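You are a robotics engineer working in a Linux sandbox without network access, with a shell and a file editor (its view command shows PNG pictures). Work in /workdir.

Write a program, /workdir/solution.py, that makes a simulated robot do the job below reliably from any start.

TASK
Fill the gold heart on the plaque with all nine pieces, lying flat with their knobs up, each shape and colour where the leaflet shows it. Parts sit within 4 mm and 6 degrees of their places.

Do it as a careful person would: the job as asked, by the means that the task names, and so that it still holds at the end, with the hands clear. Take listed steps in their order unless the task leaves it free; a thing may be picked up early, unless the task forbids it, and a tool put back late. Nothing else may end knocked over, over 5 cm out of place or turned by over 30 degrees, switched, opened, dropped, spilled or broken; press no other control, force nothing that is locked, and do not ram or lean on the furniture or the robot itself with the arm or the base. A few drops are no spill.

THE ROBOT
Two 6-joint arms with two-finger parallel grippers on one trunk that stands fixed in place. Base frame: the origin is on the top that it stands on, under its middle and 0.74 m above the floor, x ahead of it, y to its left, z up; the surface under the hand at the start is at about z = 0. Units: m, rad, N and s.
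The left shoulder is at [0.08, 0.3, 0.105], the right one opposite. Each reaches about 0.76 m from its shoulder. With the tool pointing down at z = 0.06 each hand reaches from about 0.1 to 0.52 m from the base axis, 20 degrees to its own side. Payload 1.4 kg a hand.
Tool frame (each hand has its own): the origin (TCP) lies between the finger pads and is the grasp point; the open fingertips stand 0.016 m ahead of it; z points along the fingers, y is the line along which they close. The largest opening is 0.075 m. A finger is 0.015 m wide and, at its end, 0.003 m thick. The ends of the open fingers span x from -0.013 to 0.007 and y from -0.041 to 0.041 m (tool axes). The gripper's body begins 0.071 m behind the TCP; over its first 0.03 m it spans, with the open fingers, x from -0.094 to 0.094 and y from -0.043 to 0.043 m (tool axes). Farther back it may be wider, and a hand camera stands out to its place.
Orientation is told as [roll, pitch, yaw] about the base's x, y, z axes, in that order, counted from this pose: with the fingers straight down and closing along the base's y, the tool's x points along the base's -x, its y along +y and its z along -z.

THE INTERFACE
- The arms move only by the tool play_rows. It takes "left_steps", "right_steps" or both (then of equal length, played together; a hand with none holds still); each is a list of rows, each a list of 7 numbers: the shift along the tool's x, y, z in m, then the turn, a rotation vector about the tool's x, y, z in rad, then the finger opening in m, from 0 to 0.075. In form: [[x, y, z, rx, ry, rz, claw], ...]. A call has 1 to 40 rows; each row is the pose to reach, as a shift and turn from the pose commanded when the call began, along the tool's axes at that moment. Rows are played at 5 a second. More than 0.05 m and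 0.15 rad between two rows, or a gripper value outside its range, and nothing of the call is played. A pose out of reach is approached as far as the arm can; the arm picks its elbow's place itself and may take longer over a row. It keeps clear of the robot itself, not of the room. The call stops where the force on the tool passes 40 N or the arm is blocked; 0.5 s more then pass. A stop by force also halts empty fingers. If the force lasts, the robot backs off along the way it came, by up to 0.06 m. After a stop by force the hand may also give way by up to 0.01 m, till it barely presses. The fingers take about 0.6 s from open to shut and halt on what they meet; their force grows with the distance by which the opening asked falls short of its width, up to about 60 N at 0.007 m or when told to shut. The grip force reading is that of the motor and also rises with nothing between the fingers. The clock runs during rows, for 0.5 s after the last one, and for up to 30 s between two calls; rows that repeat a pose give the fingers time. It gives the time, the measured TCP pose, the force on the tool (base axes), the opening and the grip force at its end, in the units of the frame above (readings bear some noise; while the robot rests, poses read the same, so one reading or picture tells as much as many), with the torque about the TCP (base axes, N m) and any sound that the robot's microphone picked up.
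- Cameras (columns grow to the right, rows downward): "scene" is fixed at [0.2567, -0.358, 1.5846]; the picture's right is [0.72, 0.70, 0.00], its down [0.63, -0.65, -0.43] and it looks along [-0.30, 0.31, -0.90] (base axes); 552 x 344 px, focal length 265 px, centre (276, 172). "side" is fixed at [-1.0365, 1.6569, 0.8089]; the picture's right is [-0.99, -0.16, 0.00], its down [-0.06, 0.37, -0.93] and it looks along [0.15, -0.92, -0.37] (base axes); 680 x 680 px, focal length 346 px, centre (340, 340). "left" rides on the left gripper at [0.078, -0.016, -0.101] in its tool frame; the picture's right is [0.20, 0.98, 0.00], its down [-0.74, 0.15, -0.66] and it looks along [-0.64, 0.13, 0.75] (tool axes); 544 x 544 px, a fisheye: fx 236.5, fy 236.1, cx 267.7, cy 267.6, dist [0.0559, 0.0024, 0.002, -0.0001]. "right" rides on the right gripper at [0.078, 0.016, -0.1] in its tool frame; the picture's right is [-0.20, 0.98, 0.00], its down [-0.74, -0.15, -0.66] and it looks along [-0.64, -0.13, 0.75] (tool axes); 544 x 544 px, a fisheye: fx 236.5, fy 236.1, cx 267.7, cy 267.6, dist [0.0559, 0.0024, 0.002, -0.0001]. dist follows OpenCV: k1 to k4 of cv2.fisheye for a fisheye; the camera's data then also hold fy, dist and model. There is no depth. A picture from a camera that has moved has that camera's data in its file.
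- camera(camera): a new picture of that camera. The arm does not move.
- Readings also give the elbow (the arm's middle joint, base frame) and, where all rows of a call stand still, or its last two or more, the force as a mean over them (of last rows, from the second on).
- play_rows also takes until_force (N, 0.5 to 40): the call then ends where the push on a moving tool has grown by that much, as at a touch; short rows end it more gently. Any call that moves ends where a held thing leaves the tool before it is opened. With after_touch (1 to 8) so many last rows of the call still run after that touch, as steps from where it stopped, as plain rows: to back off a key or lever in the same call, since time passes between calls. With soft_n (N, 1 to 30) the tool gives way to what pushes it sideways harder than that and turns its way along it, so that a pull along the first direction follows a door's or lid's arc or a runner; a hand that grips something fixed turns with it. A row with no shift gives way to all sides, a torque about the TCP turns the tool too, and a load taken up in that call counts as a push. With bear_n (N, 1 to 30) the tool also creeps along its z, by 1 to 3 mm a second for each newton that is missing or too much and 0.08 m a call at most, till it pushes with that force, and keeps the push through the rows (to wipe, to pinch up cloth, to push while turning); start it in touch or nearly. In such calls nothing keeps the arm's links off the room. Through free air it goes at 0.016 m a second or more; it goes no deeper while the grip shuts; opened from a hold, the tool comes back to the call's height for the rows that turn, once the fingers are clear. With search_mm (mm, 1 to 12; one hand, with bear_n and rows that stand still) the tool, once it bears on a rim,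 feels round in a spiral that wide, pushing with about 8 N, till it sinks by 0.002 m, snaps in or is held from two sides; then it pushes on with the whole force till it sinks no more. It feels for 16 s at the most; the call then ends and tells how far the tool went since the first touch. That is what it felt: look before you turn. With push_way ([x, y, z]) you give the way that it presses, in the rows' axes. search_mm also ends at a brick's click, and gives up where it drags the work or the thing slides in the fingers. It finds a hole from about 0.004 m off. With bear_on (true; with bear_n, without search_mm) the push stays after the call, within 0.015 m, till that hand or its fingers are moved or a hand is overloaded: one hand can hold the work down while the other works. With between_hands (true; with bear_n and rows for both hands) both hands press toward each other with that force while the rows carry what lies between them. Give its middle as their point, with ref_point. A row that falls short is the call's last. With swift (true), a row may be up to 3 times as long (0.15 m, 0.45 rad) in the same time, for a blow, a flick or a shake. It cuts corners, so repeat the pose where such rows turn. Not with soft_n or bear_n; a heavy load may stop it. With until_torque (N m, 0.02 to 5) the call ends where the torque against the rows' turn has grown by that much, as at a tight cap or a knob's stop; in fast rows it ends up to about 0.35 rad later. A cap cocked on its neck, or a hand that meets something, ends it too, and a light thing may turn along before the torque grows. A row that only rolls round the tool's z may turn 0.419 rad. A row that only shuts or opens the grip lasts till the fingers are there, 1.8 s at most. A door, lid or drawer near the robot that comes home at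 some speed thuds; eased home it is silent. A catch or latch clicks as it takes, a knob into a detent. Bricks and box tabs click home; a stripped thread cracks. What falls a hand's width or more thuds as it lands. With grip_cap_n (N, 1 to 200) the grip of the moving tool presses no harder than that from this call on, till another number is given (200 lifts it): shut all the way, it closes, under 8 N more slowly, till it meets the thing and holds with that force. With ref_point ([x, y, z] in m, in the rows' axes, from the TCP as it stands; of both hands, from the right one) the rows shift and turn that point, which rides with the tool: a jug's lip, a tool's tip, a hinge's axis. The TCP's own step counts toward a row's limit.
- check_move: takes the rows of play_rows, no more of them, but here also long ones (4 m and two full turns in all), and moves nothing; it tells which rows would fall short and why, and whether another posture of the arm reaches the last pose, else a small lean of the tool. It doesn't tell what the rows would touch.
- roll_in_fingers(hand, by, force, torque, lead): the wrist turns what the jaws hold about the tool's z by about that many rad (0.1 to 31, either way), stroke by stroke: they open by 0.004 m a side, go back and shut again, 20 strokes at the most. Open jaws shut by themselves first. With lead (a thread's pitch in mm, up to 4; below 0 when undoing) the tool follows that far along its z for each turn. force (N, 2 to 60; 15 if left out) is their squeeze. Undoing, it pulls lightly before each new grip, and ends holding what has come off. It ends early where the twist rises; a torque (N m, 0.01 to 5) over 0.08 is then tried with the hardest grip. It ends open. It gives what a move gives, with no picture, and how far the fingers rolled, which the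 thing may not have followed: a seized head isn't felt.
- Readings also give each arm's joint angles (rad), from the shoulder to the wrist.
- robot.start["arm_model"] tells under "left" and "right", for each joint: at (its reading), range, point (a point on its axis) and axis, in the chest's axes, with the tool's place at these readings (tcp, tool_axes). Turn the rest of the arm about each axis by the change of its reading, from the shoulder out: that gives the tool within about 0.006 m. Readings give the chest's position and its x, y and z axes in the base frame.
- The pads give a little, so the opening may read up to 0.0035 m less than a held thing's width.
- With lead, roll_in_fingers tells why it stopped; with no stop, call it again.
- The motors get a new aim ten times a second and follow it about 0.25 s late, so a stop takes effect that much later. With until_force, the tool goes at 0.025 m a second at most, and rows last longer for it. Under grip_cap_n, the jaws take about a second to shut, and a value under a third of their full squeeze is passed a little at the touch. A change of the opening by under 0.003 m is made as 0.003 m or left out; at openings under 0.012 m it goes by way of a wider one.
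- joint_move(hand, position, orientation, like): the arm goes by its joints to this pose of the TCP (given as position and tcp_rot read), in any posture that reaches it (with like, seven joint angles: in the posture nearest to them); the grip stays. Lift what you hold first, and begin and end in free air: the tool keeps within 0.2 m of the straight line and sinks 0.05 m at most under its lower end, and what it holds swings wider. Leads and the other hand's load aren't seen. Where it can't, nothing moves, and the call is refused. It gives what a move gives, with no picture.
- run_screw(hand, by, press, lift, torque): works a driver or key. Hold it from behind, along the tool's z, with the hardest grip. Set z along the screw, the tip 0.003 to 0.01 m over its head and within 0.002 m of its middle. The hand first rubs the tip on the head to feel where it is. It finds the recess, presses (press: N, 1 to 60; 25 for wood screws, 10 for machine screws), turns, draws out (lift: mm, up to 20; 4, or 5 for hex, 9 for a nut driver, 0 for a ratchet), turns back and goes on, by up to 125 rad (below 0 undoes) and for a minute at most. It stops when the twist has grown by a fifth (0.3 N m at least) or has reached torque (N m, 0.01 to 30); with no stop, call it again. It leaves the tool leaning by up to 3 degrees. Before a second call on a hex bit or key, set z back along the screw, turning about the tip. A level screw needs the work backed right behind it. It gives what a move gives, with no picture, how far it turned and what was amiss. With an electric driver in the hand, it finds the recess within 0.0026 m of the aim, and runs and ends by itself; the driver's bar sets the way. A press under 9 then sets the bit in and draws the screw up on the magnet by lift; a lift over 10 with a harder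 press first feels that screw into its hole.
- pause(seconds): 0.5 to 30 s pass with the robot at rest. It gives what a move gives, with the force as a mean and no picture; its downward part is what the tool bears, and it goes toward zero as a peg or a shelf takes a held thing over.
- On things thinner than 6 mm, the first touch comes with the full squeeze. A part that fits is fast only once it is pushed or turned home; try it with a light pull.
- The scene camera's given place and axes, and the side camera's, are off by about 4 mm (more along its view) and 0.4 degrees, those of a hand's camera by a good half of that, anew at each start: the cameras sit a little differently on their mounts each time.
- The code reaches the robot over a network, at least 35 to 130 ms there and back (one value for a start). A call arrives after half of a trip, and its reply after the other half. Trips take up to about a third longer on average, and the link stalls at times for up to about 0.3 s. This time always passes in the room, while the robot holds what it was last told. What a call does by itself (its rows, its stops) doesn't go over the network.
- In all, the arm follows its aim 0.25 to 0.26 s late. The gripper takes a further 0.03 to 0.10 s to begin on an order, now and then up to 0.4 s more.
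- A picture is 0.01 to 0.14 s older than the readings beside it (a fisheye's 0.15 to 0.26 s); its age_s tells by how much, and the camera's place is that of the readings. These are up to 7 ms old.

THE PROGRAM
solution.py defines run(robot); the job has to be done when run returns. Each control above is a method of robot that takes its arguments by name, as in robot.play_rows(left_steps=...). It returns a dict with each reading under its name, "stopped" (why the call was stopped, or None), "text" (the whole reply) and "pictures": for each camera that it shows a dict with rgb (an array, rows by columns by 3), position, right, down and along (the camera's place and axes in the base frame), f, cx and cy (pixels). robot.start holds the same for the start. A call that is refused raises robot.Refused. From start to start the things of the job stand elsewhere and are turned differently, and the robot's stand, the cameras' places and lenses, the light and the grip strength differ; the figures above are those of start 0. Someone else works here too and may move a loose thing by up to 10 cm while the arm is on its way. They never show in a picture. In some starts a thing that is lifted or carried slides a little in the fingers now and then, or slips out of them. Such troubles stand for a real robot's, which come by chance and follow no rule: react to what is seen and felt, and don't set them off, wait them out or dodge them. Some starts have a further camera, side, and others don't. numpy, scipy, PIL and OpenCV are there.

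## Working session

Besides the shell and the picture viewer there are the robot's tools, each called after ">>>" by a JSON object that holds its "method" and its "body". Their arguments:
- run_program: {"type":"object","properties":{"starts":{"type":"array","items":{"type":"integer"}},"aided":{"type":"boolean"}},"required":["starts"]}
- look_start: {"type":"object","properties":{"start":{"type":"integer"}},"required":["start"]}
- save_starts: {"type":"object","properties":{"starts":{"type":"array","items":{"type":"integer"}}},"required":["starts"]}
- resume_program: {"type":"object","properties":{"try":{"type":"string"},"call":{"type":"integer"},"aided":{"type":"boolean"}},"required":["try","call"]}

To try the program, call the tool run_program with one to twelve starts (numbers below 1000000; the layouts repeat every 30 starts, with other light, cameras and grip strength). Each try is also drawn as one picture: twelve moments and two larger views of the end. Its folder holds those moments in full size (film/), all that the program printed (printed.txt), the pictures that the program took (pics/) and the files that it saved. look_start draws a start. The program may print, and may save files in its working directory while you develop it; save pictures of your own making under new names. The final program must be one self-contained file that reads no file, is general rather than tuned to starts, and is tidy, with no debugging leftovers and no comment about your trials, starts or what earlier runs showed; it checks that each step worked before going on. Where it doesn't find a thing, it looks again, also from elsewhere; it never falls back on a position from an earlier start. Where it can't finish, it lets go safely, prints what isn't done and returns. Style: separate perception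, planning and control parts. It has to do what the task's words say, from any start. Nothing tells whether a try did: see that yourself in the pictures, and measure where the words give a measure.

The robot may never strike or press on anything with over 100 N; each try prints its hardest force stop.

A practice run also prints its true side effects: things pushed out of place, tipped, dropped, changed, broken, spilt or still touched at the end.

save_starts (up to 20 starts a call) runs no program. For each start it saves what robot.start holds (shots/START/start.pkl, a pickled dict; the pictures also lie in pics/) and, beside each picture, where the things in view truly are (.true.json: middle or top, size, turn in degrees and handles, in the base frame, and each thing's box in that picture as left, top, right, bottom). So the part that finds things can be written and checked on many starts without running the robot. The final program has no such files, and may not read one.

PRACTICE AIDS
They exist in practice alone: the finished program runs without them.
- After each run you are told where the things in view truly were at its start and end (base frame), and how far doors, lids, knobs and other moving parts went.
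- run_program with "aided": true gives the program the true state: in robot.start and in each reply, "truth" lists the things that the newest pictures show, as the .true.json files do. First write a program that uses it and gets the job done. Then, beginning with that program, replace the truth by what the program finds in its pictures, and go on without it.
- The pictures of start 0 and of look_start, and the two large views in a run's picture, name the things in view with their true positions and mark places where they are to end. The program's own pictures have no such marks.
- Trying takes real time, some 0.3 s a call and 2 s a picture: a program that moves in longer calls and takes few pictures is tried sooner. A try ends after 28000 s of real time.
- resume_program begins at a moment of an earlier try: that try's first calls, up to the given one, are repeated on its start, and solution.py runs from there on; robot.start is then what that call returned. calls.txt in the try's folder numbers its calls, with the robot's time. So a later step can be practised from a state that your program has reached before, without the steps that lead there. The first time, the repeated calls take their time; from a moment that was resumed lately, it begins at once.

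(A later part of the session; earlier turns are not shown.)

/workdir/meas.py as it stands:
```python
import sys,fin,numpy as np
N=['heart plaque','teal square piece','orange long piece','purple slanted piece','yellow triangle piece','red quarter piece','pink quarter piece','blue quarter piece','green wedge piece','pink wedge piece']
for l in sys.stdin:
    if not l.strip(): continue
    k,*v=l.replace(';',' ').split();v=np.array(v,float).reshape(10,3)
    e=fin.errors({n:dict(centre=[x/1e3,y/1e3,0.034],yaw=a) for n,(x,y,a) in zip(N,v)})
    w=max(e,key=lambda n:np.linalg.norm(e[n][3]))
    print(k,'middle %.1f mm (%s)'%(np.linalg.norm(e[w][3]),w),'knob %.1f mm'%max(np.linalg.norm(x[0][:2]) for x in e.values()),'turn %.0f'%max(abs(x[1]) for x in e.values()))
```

>>> {"method": "run_program", "body": {"starts": [312,313,314,315,316,317,318,319,320,321,322,323]}}

```text
start 312: the program ran to its end; ended at 527 s after 256 calls; force stops 0; side effects: none; picture: runs/033_start312/film.png
truly, at the start (base frame, m): heart plaque middle [0.339, 0.044, 0.019], turned -90.0 degrees; teal square piece middle [0.251, 0.378, 0.021], turned 96.0 degrees; orange long piece middle [0.441, -0.276, 0.021], turned -149.0 degrees; purple slanted piece middle [0.475, 0.352, 0.021], turned -75.0 degrees; yellow triangle piece middle [0.264, -0.19, 0.021], turned -166.0 degrees; red quarter piece middle [0.39, -0.138, 0.021], turned -60.0 degrees; pink quarter piece middle [0.233, 0.206, 0.021], turned -19.0 degrees; blue quarter piece middle [0.432, 0.223, 0.021], turned 154.0 degrees; green wedge piece middle [0.509, -0.007, 0.021], turned -143.0 degrees; pink wedge piece middle [0.525, -0.167, 0.021], turned 122.0 degrees; cardboard base middle [0.42, 0.515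, 0.005], turned 89.0 degrees; heart mosaic project board middle [0.384, 0.044, 0.005], turned -90.0 degrees; heart mosaic leaflet middle [0.671, 0.024, 0.133], turned -90.0 degrees
truly, at the end (base frame, m): heart plaque middle [0.339, 0.044, 0.019], turned -90.0 degrees; teal square piece middle [0.297, 0.044, 0.034], turned 90.0 degrees; orange long piece middle [0.347, 0.011, 0.034], turned -90.0 degrees; purple slanted piece middle [0.348, 0.061, 0.034], turned -90.0 degrees; yellow triangle piece middle [0.33, 0.094, 0.034], turned -90.0 degrees; red quarter piece middle [0.39, 0.079, 0.034], turned -90.0 degrees; pink quarter piece middle [0.364, 0.101, 0.034], turned -89.0 degrees; blue quarter piece middle [0.364, -0.013, 0.034], turned -90.0 degrees; green wedge piece middle [0.39, -0.004, 0.034], turned -90.0 degrees; pink wedge piece middle [0.389, 0.029, 0.034], turned -90.0 degrees; cardboard base middle [0.42, 0.515, 0.005], turned 89.0 degrees; heart mosaic project board middle [0.384, 0.044, 0.005], turned -90.0 degrees
Setback: the teal square needs another grasp.
Setback: the teal square needs another grasp.
All nine pieces lie in the heart.

start 313: the program ran to its end; ended at 570 s after 269 calls; force stops 0; side effects: none; picture: runs/033_start313/film.png
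truly, at the start (base frame, m): heart plaque middle [0.339, -0.056, 0.019], turned -90.0 degrees; teal square piece middle [0.21, 0.18, 0.02], turned 91.0 degrees; orange long piece middle [0.366, -0.425, 0.021], turned -3.0 degrees; purple slanted piece middle [0.498, 0.212, 0.021], turned -83.0 degrees; yellow triangle piece middle [0.222, -0.235, 0.021], turned -49.0 degrees; red quarter piece middle [0.39, -0.238, 0.021], turned -60.0 degrees; pink quarter piece middle [0.295, 0.167, 0.021], turned 164.0 degrees; blue quarter piece middle [0.42, 0.139, 0.021], turned 74.0 degrees; green wedge piece middle [0.494, 0.032, 0.021], turned 90.0 degrees; pink wedge piece middle [0.493, -0.045, 0.021], turned -51.0 degrees; cardboard base middle [0.306, 0.433, 0.005], turned 77.0 degrees; heart mosaic project board middle [0.384, -0.056, 0.005], turned -90.0 degrees; heart mosaic leaflet middle [0.676, -0.08, 0.133], turned -90.0 degrees
truly, at the end (base frame, m): heart plaque middle [0.339, -0.056, 0.019], turned -90.0 degrees; teal square piece middle [0.297, -0.056, 0.034], turned -180.0 degrees; orange long piece middle [0.347, -0.089, 0.034], turned -90.0 degrees; purple slanted piece middle [0.348, -0.039, 0.034], turned -89.0 degrees; yellow triangle piece middle [0.33, -0.006, 0.034], turned -90.0 degrees; red quarter piece middle [0.389, -0.021, 0.034], turned -90.0 degrees; pink quarter piece middle [0.364, 0.001, 0.034], turned -89.0 degrees; blue quarter piece middle [0.365, -0.114, 0.034], turned -90.0 degrees; green wedge piece middle [0.391, -0.106, 0.034], turned -90.0 degrees; pink wedge piece middle [0.389, -0.071, 0.034], turned -90.0 degrees; cardboard base middle [0.306, 0.433, 0.005], turned 77.0 degrees; heart mosaic project board middle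 [0.384, -0.056, 0.005], turned -90.0 degrees; red tape gun middle [0.401, 0.738, 0.029], turned 10.0 degrees
All nine pieces lie in the heart.

start 314: the program ran to its end; ended at 543 s after 258 calls; force stops 0; side effects: none; picture: runs/033_start314/film.png
truly, at the start (base frame, m): heart plaque middle [0.339, -0.006, 0.019], turned -90.0 degrees; teal square piece middle [0.291, 0.38, 0.02], turned 67.0 degrees; orange long piece middle [0.509, -0.292, 0.021], turned -101.0 degrees; purple slanted piece middle [0.473, 0.31, 0.021], turned -80.0 degrees; yellow triangle piece middle [0.252, -0.17, 0.021], turned -30.0 degrees; red quarter piece middle [0.421, -0.168, 0.021], turned -120.0 degrees; pink quarter piece middle [0.254, 0.164, 0.021], turned -106.0 degrees; blue quarter piece middle [0.501, 0.094, 0.021], turned -154.0 degrees; green wedge piece middle [0.505, 0.181, 0.021], turned 69.0 degrees; pink wedge piece middle [0.5, -0.135, 0.021], turned 35.0 degrees; cardboard base middle [0.32, 0.484, 0.005], turned 109.0 degrees; heart mosaic project board middle [0.384, -0.006, 0.005], turned -90.0 degrees; green paper tube middle [0.372, -0.306, -0.244], turned -90.0 degrees; purple paper tube middle [0.372, -0.196, -0.244], turned -90.0 degrees; short divider middle [0.362, 0.254, -0.263], turned -90.0 degrees; heart mosaic leaflet middle [0.669, -0.006, 0.133], turned -90.0 degrees
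truly, at the end (base frame, m): heart plaque middle [0.339, -0.006, 0.019], turned -90.0 degrees; teal square piece middle [0.297, -0.006, 0.034], turned -90.0 degrees; orange long piece middle [0.347, -0.039, 0.034], turned -90.0 degrees; purple slanted piece middle [0.348, 0.011, 0.034], turned -90.0 degrees; yellow triangle piece middle [0.33, 0.044, 0.034], turned -90.0 degrees; red quarter piece middle [0.388, 0.029, 0.034], turned -89.0 degrees; pink quarter piece middle [0.364, 0.051, 0.034], turned -89.0 degrees; blue quarter piece middle [0.365, -0.065, 0.034], turned -93.0 degrees; green wedge piece middle [0.389, -0.059, 0.034], turned -93.0 degrees; pink wedge piece middle [0.39, -0.022, 0.034], turned -88.0 degrees; cardboard base middle [0.32, 0.484, 0.005], turned 109.0 degrees; heart mosaic project board middle [0.384, -0.006, 0.005], turned -90.0 degrees
All nine pieces lie in the heart.

start 315: the program ran to its end; ended at 653 s after 319 calls; force stops 0; side effects: none; picture: runs/033_start315/film.png
truly, at the start (base frame, m): heart plaque middle [0.337, 0.085, 0.019], turned -89.0 degrees; teal square piece middle [0.271, 0.391, 0.021], turned -156.0 degrees; orange long piece middle [0.417, -0.22, 0.021], turned -18.0 degrees; purple slanted piece middle [0.431, 0.419, 0.021], turned -172.0 degrees; yellow triangle piece middle [0.269, -0.149, 0.021], turned 123.0 degrees; red quarter piece middle [0.516, -0.014, 0.021], turned 96.0 degrees; pink quarter piece middle [0.269, 0.264, 0.021], turned 97.0 degrees; blue quarter piece middle [0.481, 0.275, 0.021], turned -39.0 degrees; green wedge piece middle [0.37, 0.296, 0.021], turned 49.0 degrees; pink wedge piece middle [0.425, -0.118, 0.021], turned -6.0 degrees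; heart mosaic project board middle [0.382, 0.086, 0.005], turned -89.0 degrees; heart mosaic leaflet middle [0.669, 0.094, 0.133], turned -90.0 degrees; cardboard base middle [0.264, 0.597, 0.005], turned 80.0 degrees; desk caddy project board middle [0.372, 0.094, -0.28], turned -90.0 degrees
truly, at the end (base frame, m): heart plaque middle [0.336, 0.085, 0.019], turned -89.0 degrees; teal square piece middle [0.294, 0.085, 0.034], turned 91.0 degrees; orange long piece middle [0.345, 0.052, 0.034], turned -89.0 degrees; purple slanted piece middle [0.345, 0.103, 0.034], turned 92.0 degrees; yellow triangle piece middle [0.328, 0.136, 0.034], turned -89.0 degrees; red quarter piece middle [0.386, 0.12, 0.034], turned -88.0 degrees; pink quarter piece middle [0.361, 0.144, 0.034], turned -88.0 degrees; blue quarter piece middle [0.363, 0.027, 0.034], turned -90.0 degrees; green wedge piece middle [0.388, 0.034, 0.034], turned -89.0 degrees; pink wedge piece middle [0.386, 0.07, 0.034], turned -89.0 degrees; cardboard base middle [0.264, 0.597, 0.005], turned 80.0 degrees; heart mosaic project board middle [0.382, 0.086, 0.005], turned -89.0 degrees
All nine pieces lie in the heart.

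start 316: the program ran to its end; ended at 641 s after 291 calls; force stops 0; side effects: none; picture: runs/033_start316/film.png
truly, at the start (base frame, m): heart plaque middle [0.287, 0.036, 0.019], turned -91.0 degrees; teal square piece middle [0.224, 0.282, 0.021], turned -123.0 degrees; orange long piece middle [0.412, -0.298, 0.021], turned 68.0 degrees; purple slanted piece middle [0.398, 0.353, 0.021], turned 108.0 degrees; yellow triangle piece middle [0.149, -0.145, 0.018], turned -59.0 degrees; red quarter piece middle [0.347, -0.153, 0.021], turned -16.0 degrees; pink quarter piece middle [0.235, 0.183, 0.021], turned 82.0 degrees; blue quarter piece middle [0.447, 0.135, 0.021], turned 22.0 degrees; green wedge piece middle [0.344, 0.245, 0.021], turned 34.0 degrees; pink wedge piece middle [0.476, -0.092, 0.021], turned -56.0 degrees; cardboard base middle [0.266, 0.505, 0.005], turned 89.0 degrees; heart mosaic project board middle [0.332, 0.035, 0.005], turned -91.0 degrees; heart mosaic leaflet middle [0.624, 0.02, 0.133], turned -89.0 degrees
truly, at the end (base frame, m): heart plaque middle [0.287, 0.036, 0.019], turned -91.0 degrees; teal square piece middle [0.245, 0.036, 0.034], turned 179.0 degrees; orange long piece middle [0.295, 0.002, 0.034], turned -91.0 degrees; purple slanted piece middle [0.296, 0.053, 0.034], turned 90.0 degrees; yellow triangle piece middle [0.279, 0.086, 0.034], turned -90.0 degrees; red quarter piece middle [0.337, 0.07, 0.034], turned -90.0 degrees; pink quarter piece middle [0.313, 0.094, 0.034], turned -89.0 degrees; blue quarter piece middle [0.311, -0.022, 0.034], turned -92.0 degrees; green wedge piece middle [0.337, -0.017, 0.034], turned -90.0 degrees; pink wedge piece middle [0.337, 0.02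, 0.034], turned -91.0 degrees; cardboard base middle [0.266, 0.505, 0.005], turned 89.0 degrees; heart mosaic project board middle [0.332, 0.035, 0.005], turned -91.0 degrees
All nine pieces lie in the heart.

start 317: the program ran to its end; ended at 672 s after 319 calls; force stops 0; side effects: none; picture: runs/033_start317/film.png
truly, at the start (base frame, m): heart plaque middle [0.435, -0.011, 0.019], turned 178.0 degrees; teal square piece middle [0.202, 0.282, 0.021], turned -177.0 degrees; orange long piece middle [0.481, -0.268, 0.021], turned -13.0 degrees; purple slanted piece middle [0.437, 0.351, 0.021], turned -66.0 degrees; yellow triangle piece middle [0.222, -0.21, 0.021], turned 107.0 degrees; red quarter piece middle [0.357, -0.192, 0.021], turned 66.0 degrees; pink quarter piece middle [0.221, 0.17, 0.021], turned 109.0 degrees; blue quarter piece middle [0.474, 0.179, 0.021], turned -39.0 degrees; green wedge piece middle [0.373, 0.143, 0.021], turned 120.0 degrees; pink wedge piece middle [0.503, -0.169, 0.021], turned -137.0 degrees; cardboard base middle [0.32, 0.486, 0.005], turned 106.0 degrees; heart mosaic project board middle [0.375, -0.011, 0.005], turned -89.0 degrees; heart mosaic leaflet middle [0.669, -0.006, 0.133], turned -90.0 degrees
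truly, at the end (base frame, m): heart plaque middle [0.435, -0.011, 0.019], turned 178.0 degrees; teal square piece middle [0.436, 0.03, 0.034], turned -90.0 degrees; orange long piece middle [0.403, -0.02, 0.034], turned -180.0 degrees; purple slanted piece middle [0.453, -0.02, 0.034], turned -180.0 degrees; yellow triangle piece middle [0.486, -0.005, 0.034], turned 180.0 degrees; red quarter piece middle [0.469, -0.063, 0.034], turned -179.0 degrees; pink quarter piece middle [0.493, -0.039, 0.034], turned -180.0 degrees; blue quarter piece middle [0.375, -0.036, 0.034], turned 178.0 degrees; green wedge piece middle [0.385, -0.06, 0.034], turned 178.0 degrees; pink wedge piece middle [0.419, -0.06, 0.034], turned 179.0 degrees; cardboard base middle [0.32, 0.486, 0.005], turned 106.0 degrees; heart mosaic project board middle [0.375, -0.011, 0.005], turned -89.0 degrees
All nine pieces lie in the heart.

start 318: the program ran to its end; ended at 515 s after 245 calls; force stops 0; side effects: none; picture: runs/033_start318/film.png
truly, at the start (base frame, m): heart plaque middle [0.289, -0.006, 0.019], turned -90.0 degrees; teal square piece middle [0.175, 0.261, 0.021], turned -7.0 degrees; orange long piece middle [0.3, -0.294, 0.021], turned 105.0 degrees; purple slanted piece middle [0.384, 0.336, 0.021], turned -25.0 degrees; yellow triangle piece middle [0.211, -0.178, 0.021], turned -160.0 degrees; red quarter piece middle [0.445, -0.116, 0.021], turned 177.0 degrees; pink quarter piece middle [0.182, 0.167, 0.021], turned -38.0 degrees; blue quarter piece middle [0.33, 0.186, 0.021], turned -115.0 degrees; green wedge piece middle [0.44, 0.022, 0.021], turned -24.0 degrees; pink wedge piece middle [0.347, -0.206, 0.021], turned -6.0 degrees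; cardboard base middle [0.284, 0.497, 0.005], turned 86.0 degrees; heart mosaic project board middle [0.334, -0.006, 0.005], turned -90.0 degrees; heart mosaic leaflet middle [0.624, -0.012, 0.133], turned -89.0 degrees
truly, at the end (base frame, m): heart plaque middle [0.289, -0.006, 0.019], turned -90.0 degrees; teal square piece middle [0.247, -0.006, 0.034], turned 0.0 degrees; orange long piece middle [0.297, -0.039, 0.034], turned -90.0 degrees; purple slanted piece middle [0.297, 0.011, 0.034], turned -90.0 degrees; yellow triangle piece middle [0.28, 0.044, 0.034], turned -90.0 degrees; red quarter piece middle [0.338, 0.028, 0.034], turned -90.0 degrees; pink quarter piece middle [0.314, 0.051, 0.034], turned -89.0 degrees; blue quarter piece middle [0.314, -0.065, 0.034], turned -93.0 degrees; green wedge piece middle [0.339, -0.059, 0.034], turned -91.0 degrees; pink wedge piece middle [0.339, -0.021, 0.034], turned -90.0 degrees; cardboard base middle [0.284, 0.497, 0.005], turned 86.0 degrees; heart mosaic project board middle [0.334, -0.006, 0.005], turned -90.0 degrees
All nine pieces lie in the heart.

start 319: the program ran to its end; ended at 527 s after 259 calls; force stops 0; side effects: none; picture: runs/033_start319/film.png
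truly, at the start (base frame, m): heart plaque middle [0.339, 0.044, 0.019], turned -90.0 degrees; teal square piece middle [0.32, 0.274, 0.021], turned -166.0 degrees; orange long piece middle [0.45, -0.231, 0.021], turned -97.0 degrees; purple slanted piece middle [0.432, 0.402, 0.021], turned 48.0 degrees; yellow triangle piece middle [0.243, -0.211, 0.021], turned -26.0 degrees; red quarter piece middle [0.401, -0.115, 0.021], turned 113.0 degrees; pink quarter piece middle [0.215, 0.208, 0.021], turned 113.0 degrees; blue quarter piece middle [0.459, 0.235, 0.021], turned -119.0 degrees; green wedge piece middle [0.532, 0.105, 0.021], turned -69.0 degrees; pink wedge piece middle [0.51, -0.086, 0.021], turned -30.0 degrees; heart mosaic project board middle [0.384, 0.044, 0.005], turned -90.0 degrees; cardboard base middle [0.423, 0.547, 0.005], turned 104.0 degrees; heart mosaic leaflet middle [0.669, 0.044, 0.133], turned -90.0 degrees; short divider middle [0.302, 0.304, -0.263], turned -90.0 degrees
truly, at the end (base frame, m): heart plaque middle [0.339, 0.044, 0.019], turned -90.0 degrees; teal square piece middle [0.297, 0.044, 0.034], turned -180.0 degrees; orange long piece middle [0.347, 0.011, 0.034], turned -90.0 degrees; purple slanted piece middle [0.348, 0.061, 0.034], turned -89.0 degrees; yellow triangle piece middle [0.332, 0.095, 0.034], turned -89.0 degrees; red quarter piece middle [0.39, 0.079, 0.034], turned -90.0 degrees; pink quarter piece middle [0.365, 0.103, 0.034], turned -89.0 degrees; blue quarter piece middle [0.364, -0.014, 0.034], turned -91.0 degrees; green wedge piece middle [0.39, -0.008, 0.034], turned -90.0 degrees; pink wedge piece middle [0.389, 0.029, 0.034], turned -90.0 degrees; cardboard base middle [0.423, 0.547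, 0.005], turned 104.0 degrees; heart mosaic project board middle [0.384, 0.044, 0.005], turned -90.0 degrees
All nine pieces lie in the heart.

start 320: the program ran to its end; ended at 531 s after 265 calls; force stops 0; side effects: none; picture: runs/033_start320/film.png
truly, at the start (base frame, m): heart plaque middle [0.339, 0.094, 0.019], turned -90.0 degrees; teal square piece middle [0.246, 0.426, 0.021], turned -13.0 degrees; orange long piece middle [0.375, -0.257, 0.021], turned 101.0 degrees; purple slanted piece middle [0.365, 0.377, 0.021], turned -28.0 degrees; yellow triangle piece middle [0.285, -0.094, 0.021], turned -146.0 degrees; red quarter piece middle [0.501, 0.072, 0.021], turned 113.0 degrees; pink quarter piece middle [0.209, 0.31, 0.02], turned 87.0 degrees; blue quarter piece middle [0.51, 0.196, 0.021], turned -45.0 degrees; green wedge piece middle [0.389, 0.249, 0.021], turned 133.0 degrees; pink wedge piece middle [0.495, -0.117, 0.021], turned -174.0 degrees; heart mosaic project board middle [0.384, 0.094, 0.005], turned -90.0 degrees; cardboard base middle [0.387, 0.586, 0.005], turned 105.0 degrees; heart mosaic leaflet middle [0.669, 0.094, 0.133], turned -90.0 degrees; desk caddy project board middle [0.372, 0.094, -0.28], turned -90.0 degrees
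truly, at the end (base frame, m): heart plaque middle [0.339, 0.094, 0.019], turned -90.0 degrees; teal square piece middle [0.297, 0.094, 0.034], turned -90.0 degrees; orange long piece middle [0.347, 0.061, 0.034], turned -90.0 degrees; purple slanted piece middle [0.347, 0.111, 0.034], turned -90.0 degrees; yellow triangle piece middle [0.33, 0.144, 0.034], turned -90.0 degrees; red quarter piece middle [0.388, 0.128, 0.034], turned -90.0 degrees; pink quarter piece middle [0.364, 0.151, 0.034], turned -90.0 degrees; blue quarter piece middle [0.365, 0.035, 0.034], turned -92.0 degrees; green wedge piece middle [0.39, 0.042, 0.034], turned -90.0 degrees; pink wedge piece middle [0.39, 0.079, 0.034], turned -89.0 degrees; cardboard base middle [0.387, 0.586, 0.005], turned 105.0 degrees; heart mosaic project board middle [0.384, 0.094, 0.005], turned -90.0 degrees
All nine pieces lie in the heart.

start 321: the program ran to its end; ended at 589 s after 275 calls; force stops 0; side effects: none; picture: runs/033_start321/film.png
truly, at the start (base frame, m): heart plaque middle [0.339, 0.044, 0.019], turned -90.0 degrees; teal square piece middle [0.218, 0.278, 0.021], turned -16.0 degrees; orange long piece middle [0.338, -0.277, 0.021], turned 156.0 degrees; purple slanted piece middle [0.418, 0.426, 0.022], turned 162.0 degrees; yellow triangle piece middle [0.252, -0.167, 0.021], turned 107.0 degrees; red quarter piece middle [0.528, -0.04, 0.021], turned 90.0 degrees; pink quarter piece middle [0.296, 0.418, 0.021], turned 86.0 degrees; blue quarter piece middle [0.502, 0.204, 0.021], turned -96.0 degrees; green wedge piece middle [0.421, 0.257, 0.021], turned 129.0 degrees; pink wedge piece middle [0.34, -0.169, 0.021], turned -120.0 degrees; cardboard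 base middle [0.342, 0.519, 0.005], turned 90.0 degrees; heart mosaic project board middle [0.384, 0.044, 0.005], turned -90.0 degrees; heart mosaic leaflet middle [0.674, 0.041, 0.133], turned -89.0 degrees
truly, at the end (base frame, m): heart plaque middle [0.339, 0.044, 0.019], turned -90.0 degrees; teal square piece middle [0.297, 0.044, 0.034], turned -90.0 degrees; orange long piece middle [0.347, 0.011, 0.034], turned -90.0 degrees; purple slanted piece middle [0.347, 0.061, 0.034], turned 90.0 degrees; yellow triangle piece middle [0.331, 0.095, 0.034], turned -90.0 degrees; red quarter piece middle [0.389, 0.079, 0.034], turned -89.0 degrees; pink quarter piece middle [0.365, 0.102, 0.034], turned -89.0 degrees; blue quarter piece middle [0.365, -0.015, 0.034], turned -92.0 degrees; green wedge piece middle [0.389, -0.009, 0.034], turned -91.0 degrees; pink wedge piece middle [0.389, 0.029, 0.034], turned -89.0 degrees; cardboard base middle [0.342, 0.52, 0.005], turned 90.0 degrees; heart mosaic project board middle [0.384, 0.044, 0.005], turned -90.0 degrees
All nine pieces lie in the heart.

start 322: the program ran to its end; ended at 605 s after 286 calls; force stops 0; side effects: none; picture: runs/033_start322/film.png
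truly, at the start (base frame, m): heart plaque middle [0.289, -0.056, 0.019], turned -90.0 degrees; teal square piece middle [0.296, 0.261, 0.021], turned -70.0 degrees; orange long piece middle [0.437, -0.39, 0.021], turned -179.0 degrees; purple slanted piece middle [0.421, 0.252, 0.021], turned -143.0 degrees; yellow triangle piece middle [0.219, -0.358, 0.021], turned 42.0 degrees; red quarter piece middle [0.439, -0.035, 0.021], turned 84.0 degrees; pink quarter piece middle [0.18, 0.114, 0.021], turned 125.0 degrees; blue quarter piece middle [0.449, 0.069, 0.021], turned 76.0 degrees; green wedge piece middle [0.354, 0.16, 0.021], turned 111.0 degrees; pink wedge piece middle [0.431, -0.207, 0.021], turned 40.0 degrees; cardboard base middle [0.267, 0.438, 0.005], turned 80.0 degrees; heart mosaic project board middle [0.334, -0.056, 0.005], turned -90.0 degrees; heart mosaic leaflet middle [0.619, -0.039, 0.133], turned -90.0 degrees; short divider middle [0.252, 0.204, -0.263], turned -90.0 degrees
truly, at the end (base frame, m): heart plaque middle [0.289, -0.056, 0.019], turned -90.0 degrees; teal square piece middle [0.247, -0.056, 0.034], turned -180.0 degrees; orange long piece middle [0.298, -0.089, 0.034], turned -90.0 degrees; purple slanted piece middle [0.297, -0.039, 0.034], turned 91.0 degrees; yellow triangle piece middle [0.282, -0.006, 0.034], turned -89.0 degrees; red quarter piece middle [0.338, -0.022, 0.034], turned -90.0 degrees; pink quarter piece middle [0.315, 0.002, 0.034], turned -90.0 degrees; blue quarter piece middle [0.315, -0.114, 0.034], turned -90.0 degrees; green wedge piece middle [0.34, -0.105, 0.034], turned -90.0 degrees; pink wedge piece middle [0.339, -0.071, 0.034], turned -90.0 degrees; cardboard base middle [0.267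, 0.438, 0.005], turned 80.0 degrees; heart mosaic project board middle [0.334, -0.056, 0.005], turned -90.0 degrees; red tape gun middle [0.351, 0.738, 0.029], turned 10.0 degrees
All nine pieces lie in the heart.

start 323: the program ran to its end; ended at 563 s after 267 calls; force stops 0; side effects: none; picture: runs/033_start323/film.png
truly, at the start (base frame, m): heart plaque middle [0.339, -0.006, 0.019], turned -90.0 degrees; teal square piece middle [0.271, 0.354, 0.021], turned 178.0 degrees; orange long piece middle [0.465, -0.258, 0.021], turned -90.0 degrees; purple slanted piece middle [0.403, 0.368, 0.021], turned -60.0 degrees; yellow triangle piece middle [0.28, -0.276, 0.021], turned -54.0 degrees; red quarter piece middle [0.36, -0.184, 0.021], turned 1.0 degrees; pink quarter piece middle [0.259, 0.26, 0.021], turned -91.0 degrees; blue quarter piece middle [0.504, -0.062, 0.021], turned -1.0 degrees; green wedge piece middle [0.492, 0.148, 0.021], turned 62.0 degrees; pink wedge piece middle [0.501, 0.082, 0.021], turned 79.0 degrees; cardboard base middle [0.283, 0.502, 0.005], turned 96.0 degrees; heart mosaic project board middle [0.384, -0.006, 0.005], turned -90.0 degrees; heart mosaic leaflet middle [0.673, 0.004, 0.133], turned -91.0 degrees
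truly, at the end (base frame, m): heart plaque middle [0.339, -0.006, 0.019], turned -90.0 degrees; teal square piece middle [0.297, -0.006, 0.034], turned 90.0 degrees; orange long piece middle [0.348, -0.039, 0.034], turned -89.0 degrees; purple slanted piece middle [0.348, 0.011, 0.034], turned -89.0 degrees; yellow triangle piece middle [0.331, 0.044, 0.034], turned -89.0 degrees; red quarter piece middle [0.388, 0.029, 0.034], turned -89.0 degrees; pink quarter piece middle [0.364, 0.052, 0.034], turned -89.0 degrees; blue quarter piece middle [0.365, -0.065, 0.034], turned -92.0 degrees; green wedge piece middle [0.39, -0.058, 0.034], turned -90.0 degrees; pink wedge piece middle [0.389, -0.021, 0.034], turned -90.0 degrees; cardboard base middle [0.283, 0.502, 0.005], turned 96.0 degrees; heart mosaic project board middle [0.384, -0.006, 0.005], turned -90.0 degrees
All nine pieces lie in the heart.
```

```bash
cd /workdir && python3 meas.py <<'E'
312 339 44 -90; 297 44 90; 347 11 -90; 348 61 -90; 330 94 -90; 390 79 -90; 364 101 -89; 364 -13 -90; 390 -4 -90; 389 29 -90
313 339 -56 -90; 297 -56 -180; 347 -89 -90; 348 -39 -89; 330 -6 -90; 389 -21 -90; 364 1 -89; 365 -114 -90; 391 -106 -90; 389 -71 -90
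314 339 -6 -90; 297 -6 -90; 347 -39 -90; 348 11 -90; 330 44 -90; 388 29 -89; 364 51 -89; 365 -65 -93; 389 -59 -93; 390 -22 -88
315 336 85 -89; 294 85 91; 345 52 -89; 345 103 92; 328 136 -89; 386 120 -88; 361 144 -88; 363 27 -90; 388 34 -89; 386 70 -89
316 287 36 -91; 245 36 179; 295 2 -91; 296 53 90; 279 86 -90; 337 70 -90; 313 94 -89; 311 -22 -92; 337 -17 -90; 337 20 -91
317 435 -11 178; 436 30 -90; 403 -20 -180; 453 -20 -180; 486 -5 180; 469 -63 -179; 493 -39 -180; 375 -36 178; 385 -60 178; 419 -60 179
318 289 -6 -90; 247 -6 0; 297 -39 -90; 297 11 -90; 280 44 -90; 338 28 -90; 314 51 -89; 314 -65 -93; 339 -59 -91; 339 -21 -90
319 339 44 -90; 297 44 -180; 347 11 -90; 348 61 -89; 332 95 -89; 390 79 -90; 365 103 -89; 364 -14 -91; 390 -8 -90; 389 29 -90
320 339 94 -90; 297 94 -90; 347 61 -90; 347 111 -90; 330 144 -90; 388 128 -90; 364 151 -90; 365 35 -92; 390 42 -90; 390 79 -89
321 339 44 -90; 297 44 -90; 347 11 -90; 347 61 90; 331 95 -90; 389 79 -89; 365 102 -89; 365 -15 -92; 389 -9 -91; 389 29 -89
322 289 -56 -90; 247 -56 -180; 298 -89 -90; 297 -39 91; 282 -6 -89; 338 -22 -90; 315 2 -90; 315 -114 -90; 340 -105 -90; 339 -71 -90
323 339 -6 -90; 297 -6 90; 348 -39 -89; 348 11 -89; 331 44 -89; 388 29 -89; 364 52 -89; 365 -65 -92; 390 -58 -90; 389 -21 -90
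E
cat runs/033_start3*/printed.txt | sort | uniq -c; grep -il "left the tool" runs/033_start3*/calls.txt; cmp solution.py solution_v13_final.py && echo final-in-place
```

```text
312 middle 2.8 mm (green wedge) knob 2.8 mm turn 1
313 middle 2.3 mm (pink wedge) knob 2.3 mm turn 1
314 middle 2.4 mm (green wedge) knob 2.5 mm turn 3
315 middle 1.7 mm (pink wedge) knob 1.7 mm turn 1
316 middle 2.1 mm (pink wedge) knob 2.1 mm turn 2
317 middle 3.1 mm (pink wedge) knob 3.2 mm turn 3
318 middle 2.4 mm (green wedge) knob 2.4 mm turn 3
319 middle 2.3 mm (pink wedge) knob 2.3 mm turn 1
320 middle 2.1 mm (pink quarter) knob 2.1 mm turn 2
321 middle 2.4 mm (green wedge) knob 2.4 mm turn 2
322 middle 2.3 mm (pink wedge) knob 2.3 mm turn 1
323 middle 2.3 mm (pink wedge) knob 2.3 mm turn 2
     12 All nine pieces lie in the heart.
      2 Setback: the teal square needs another grasp.
final-in-place
```

View /workdir/runs/033_start312/film.png

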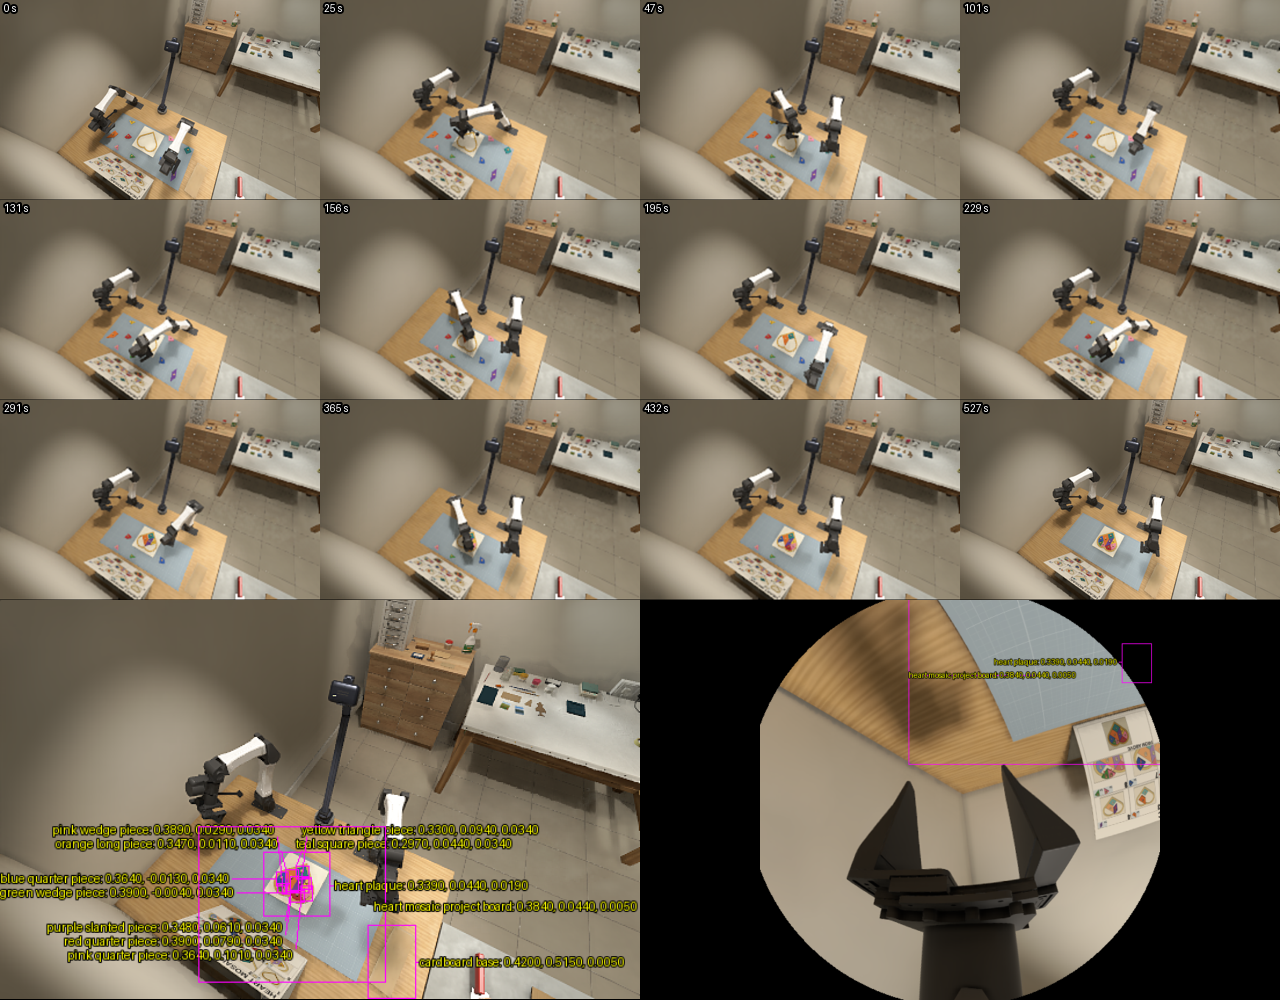

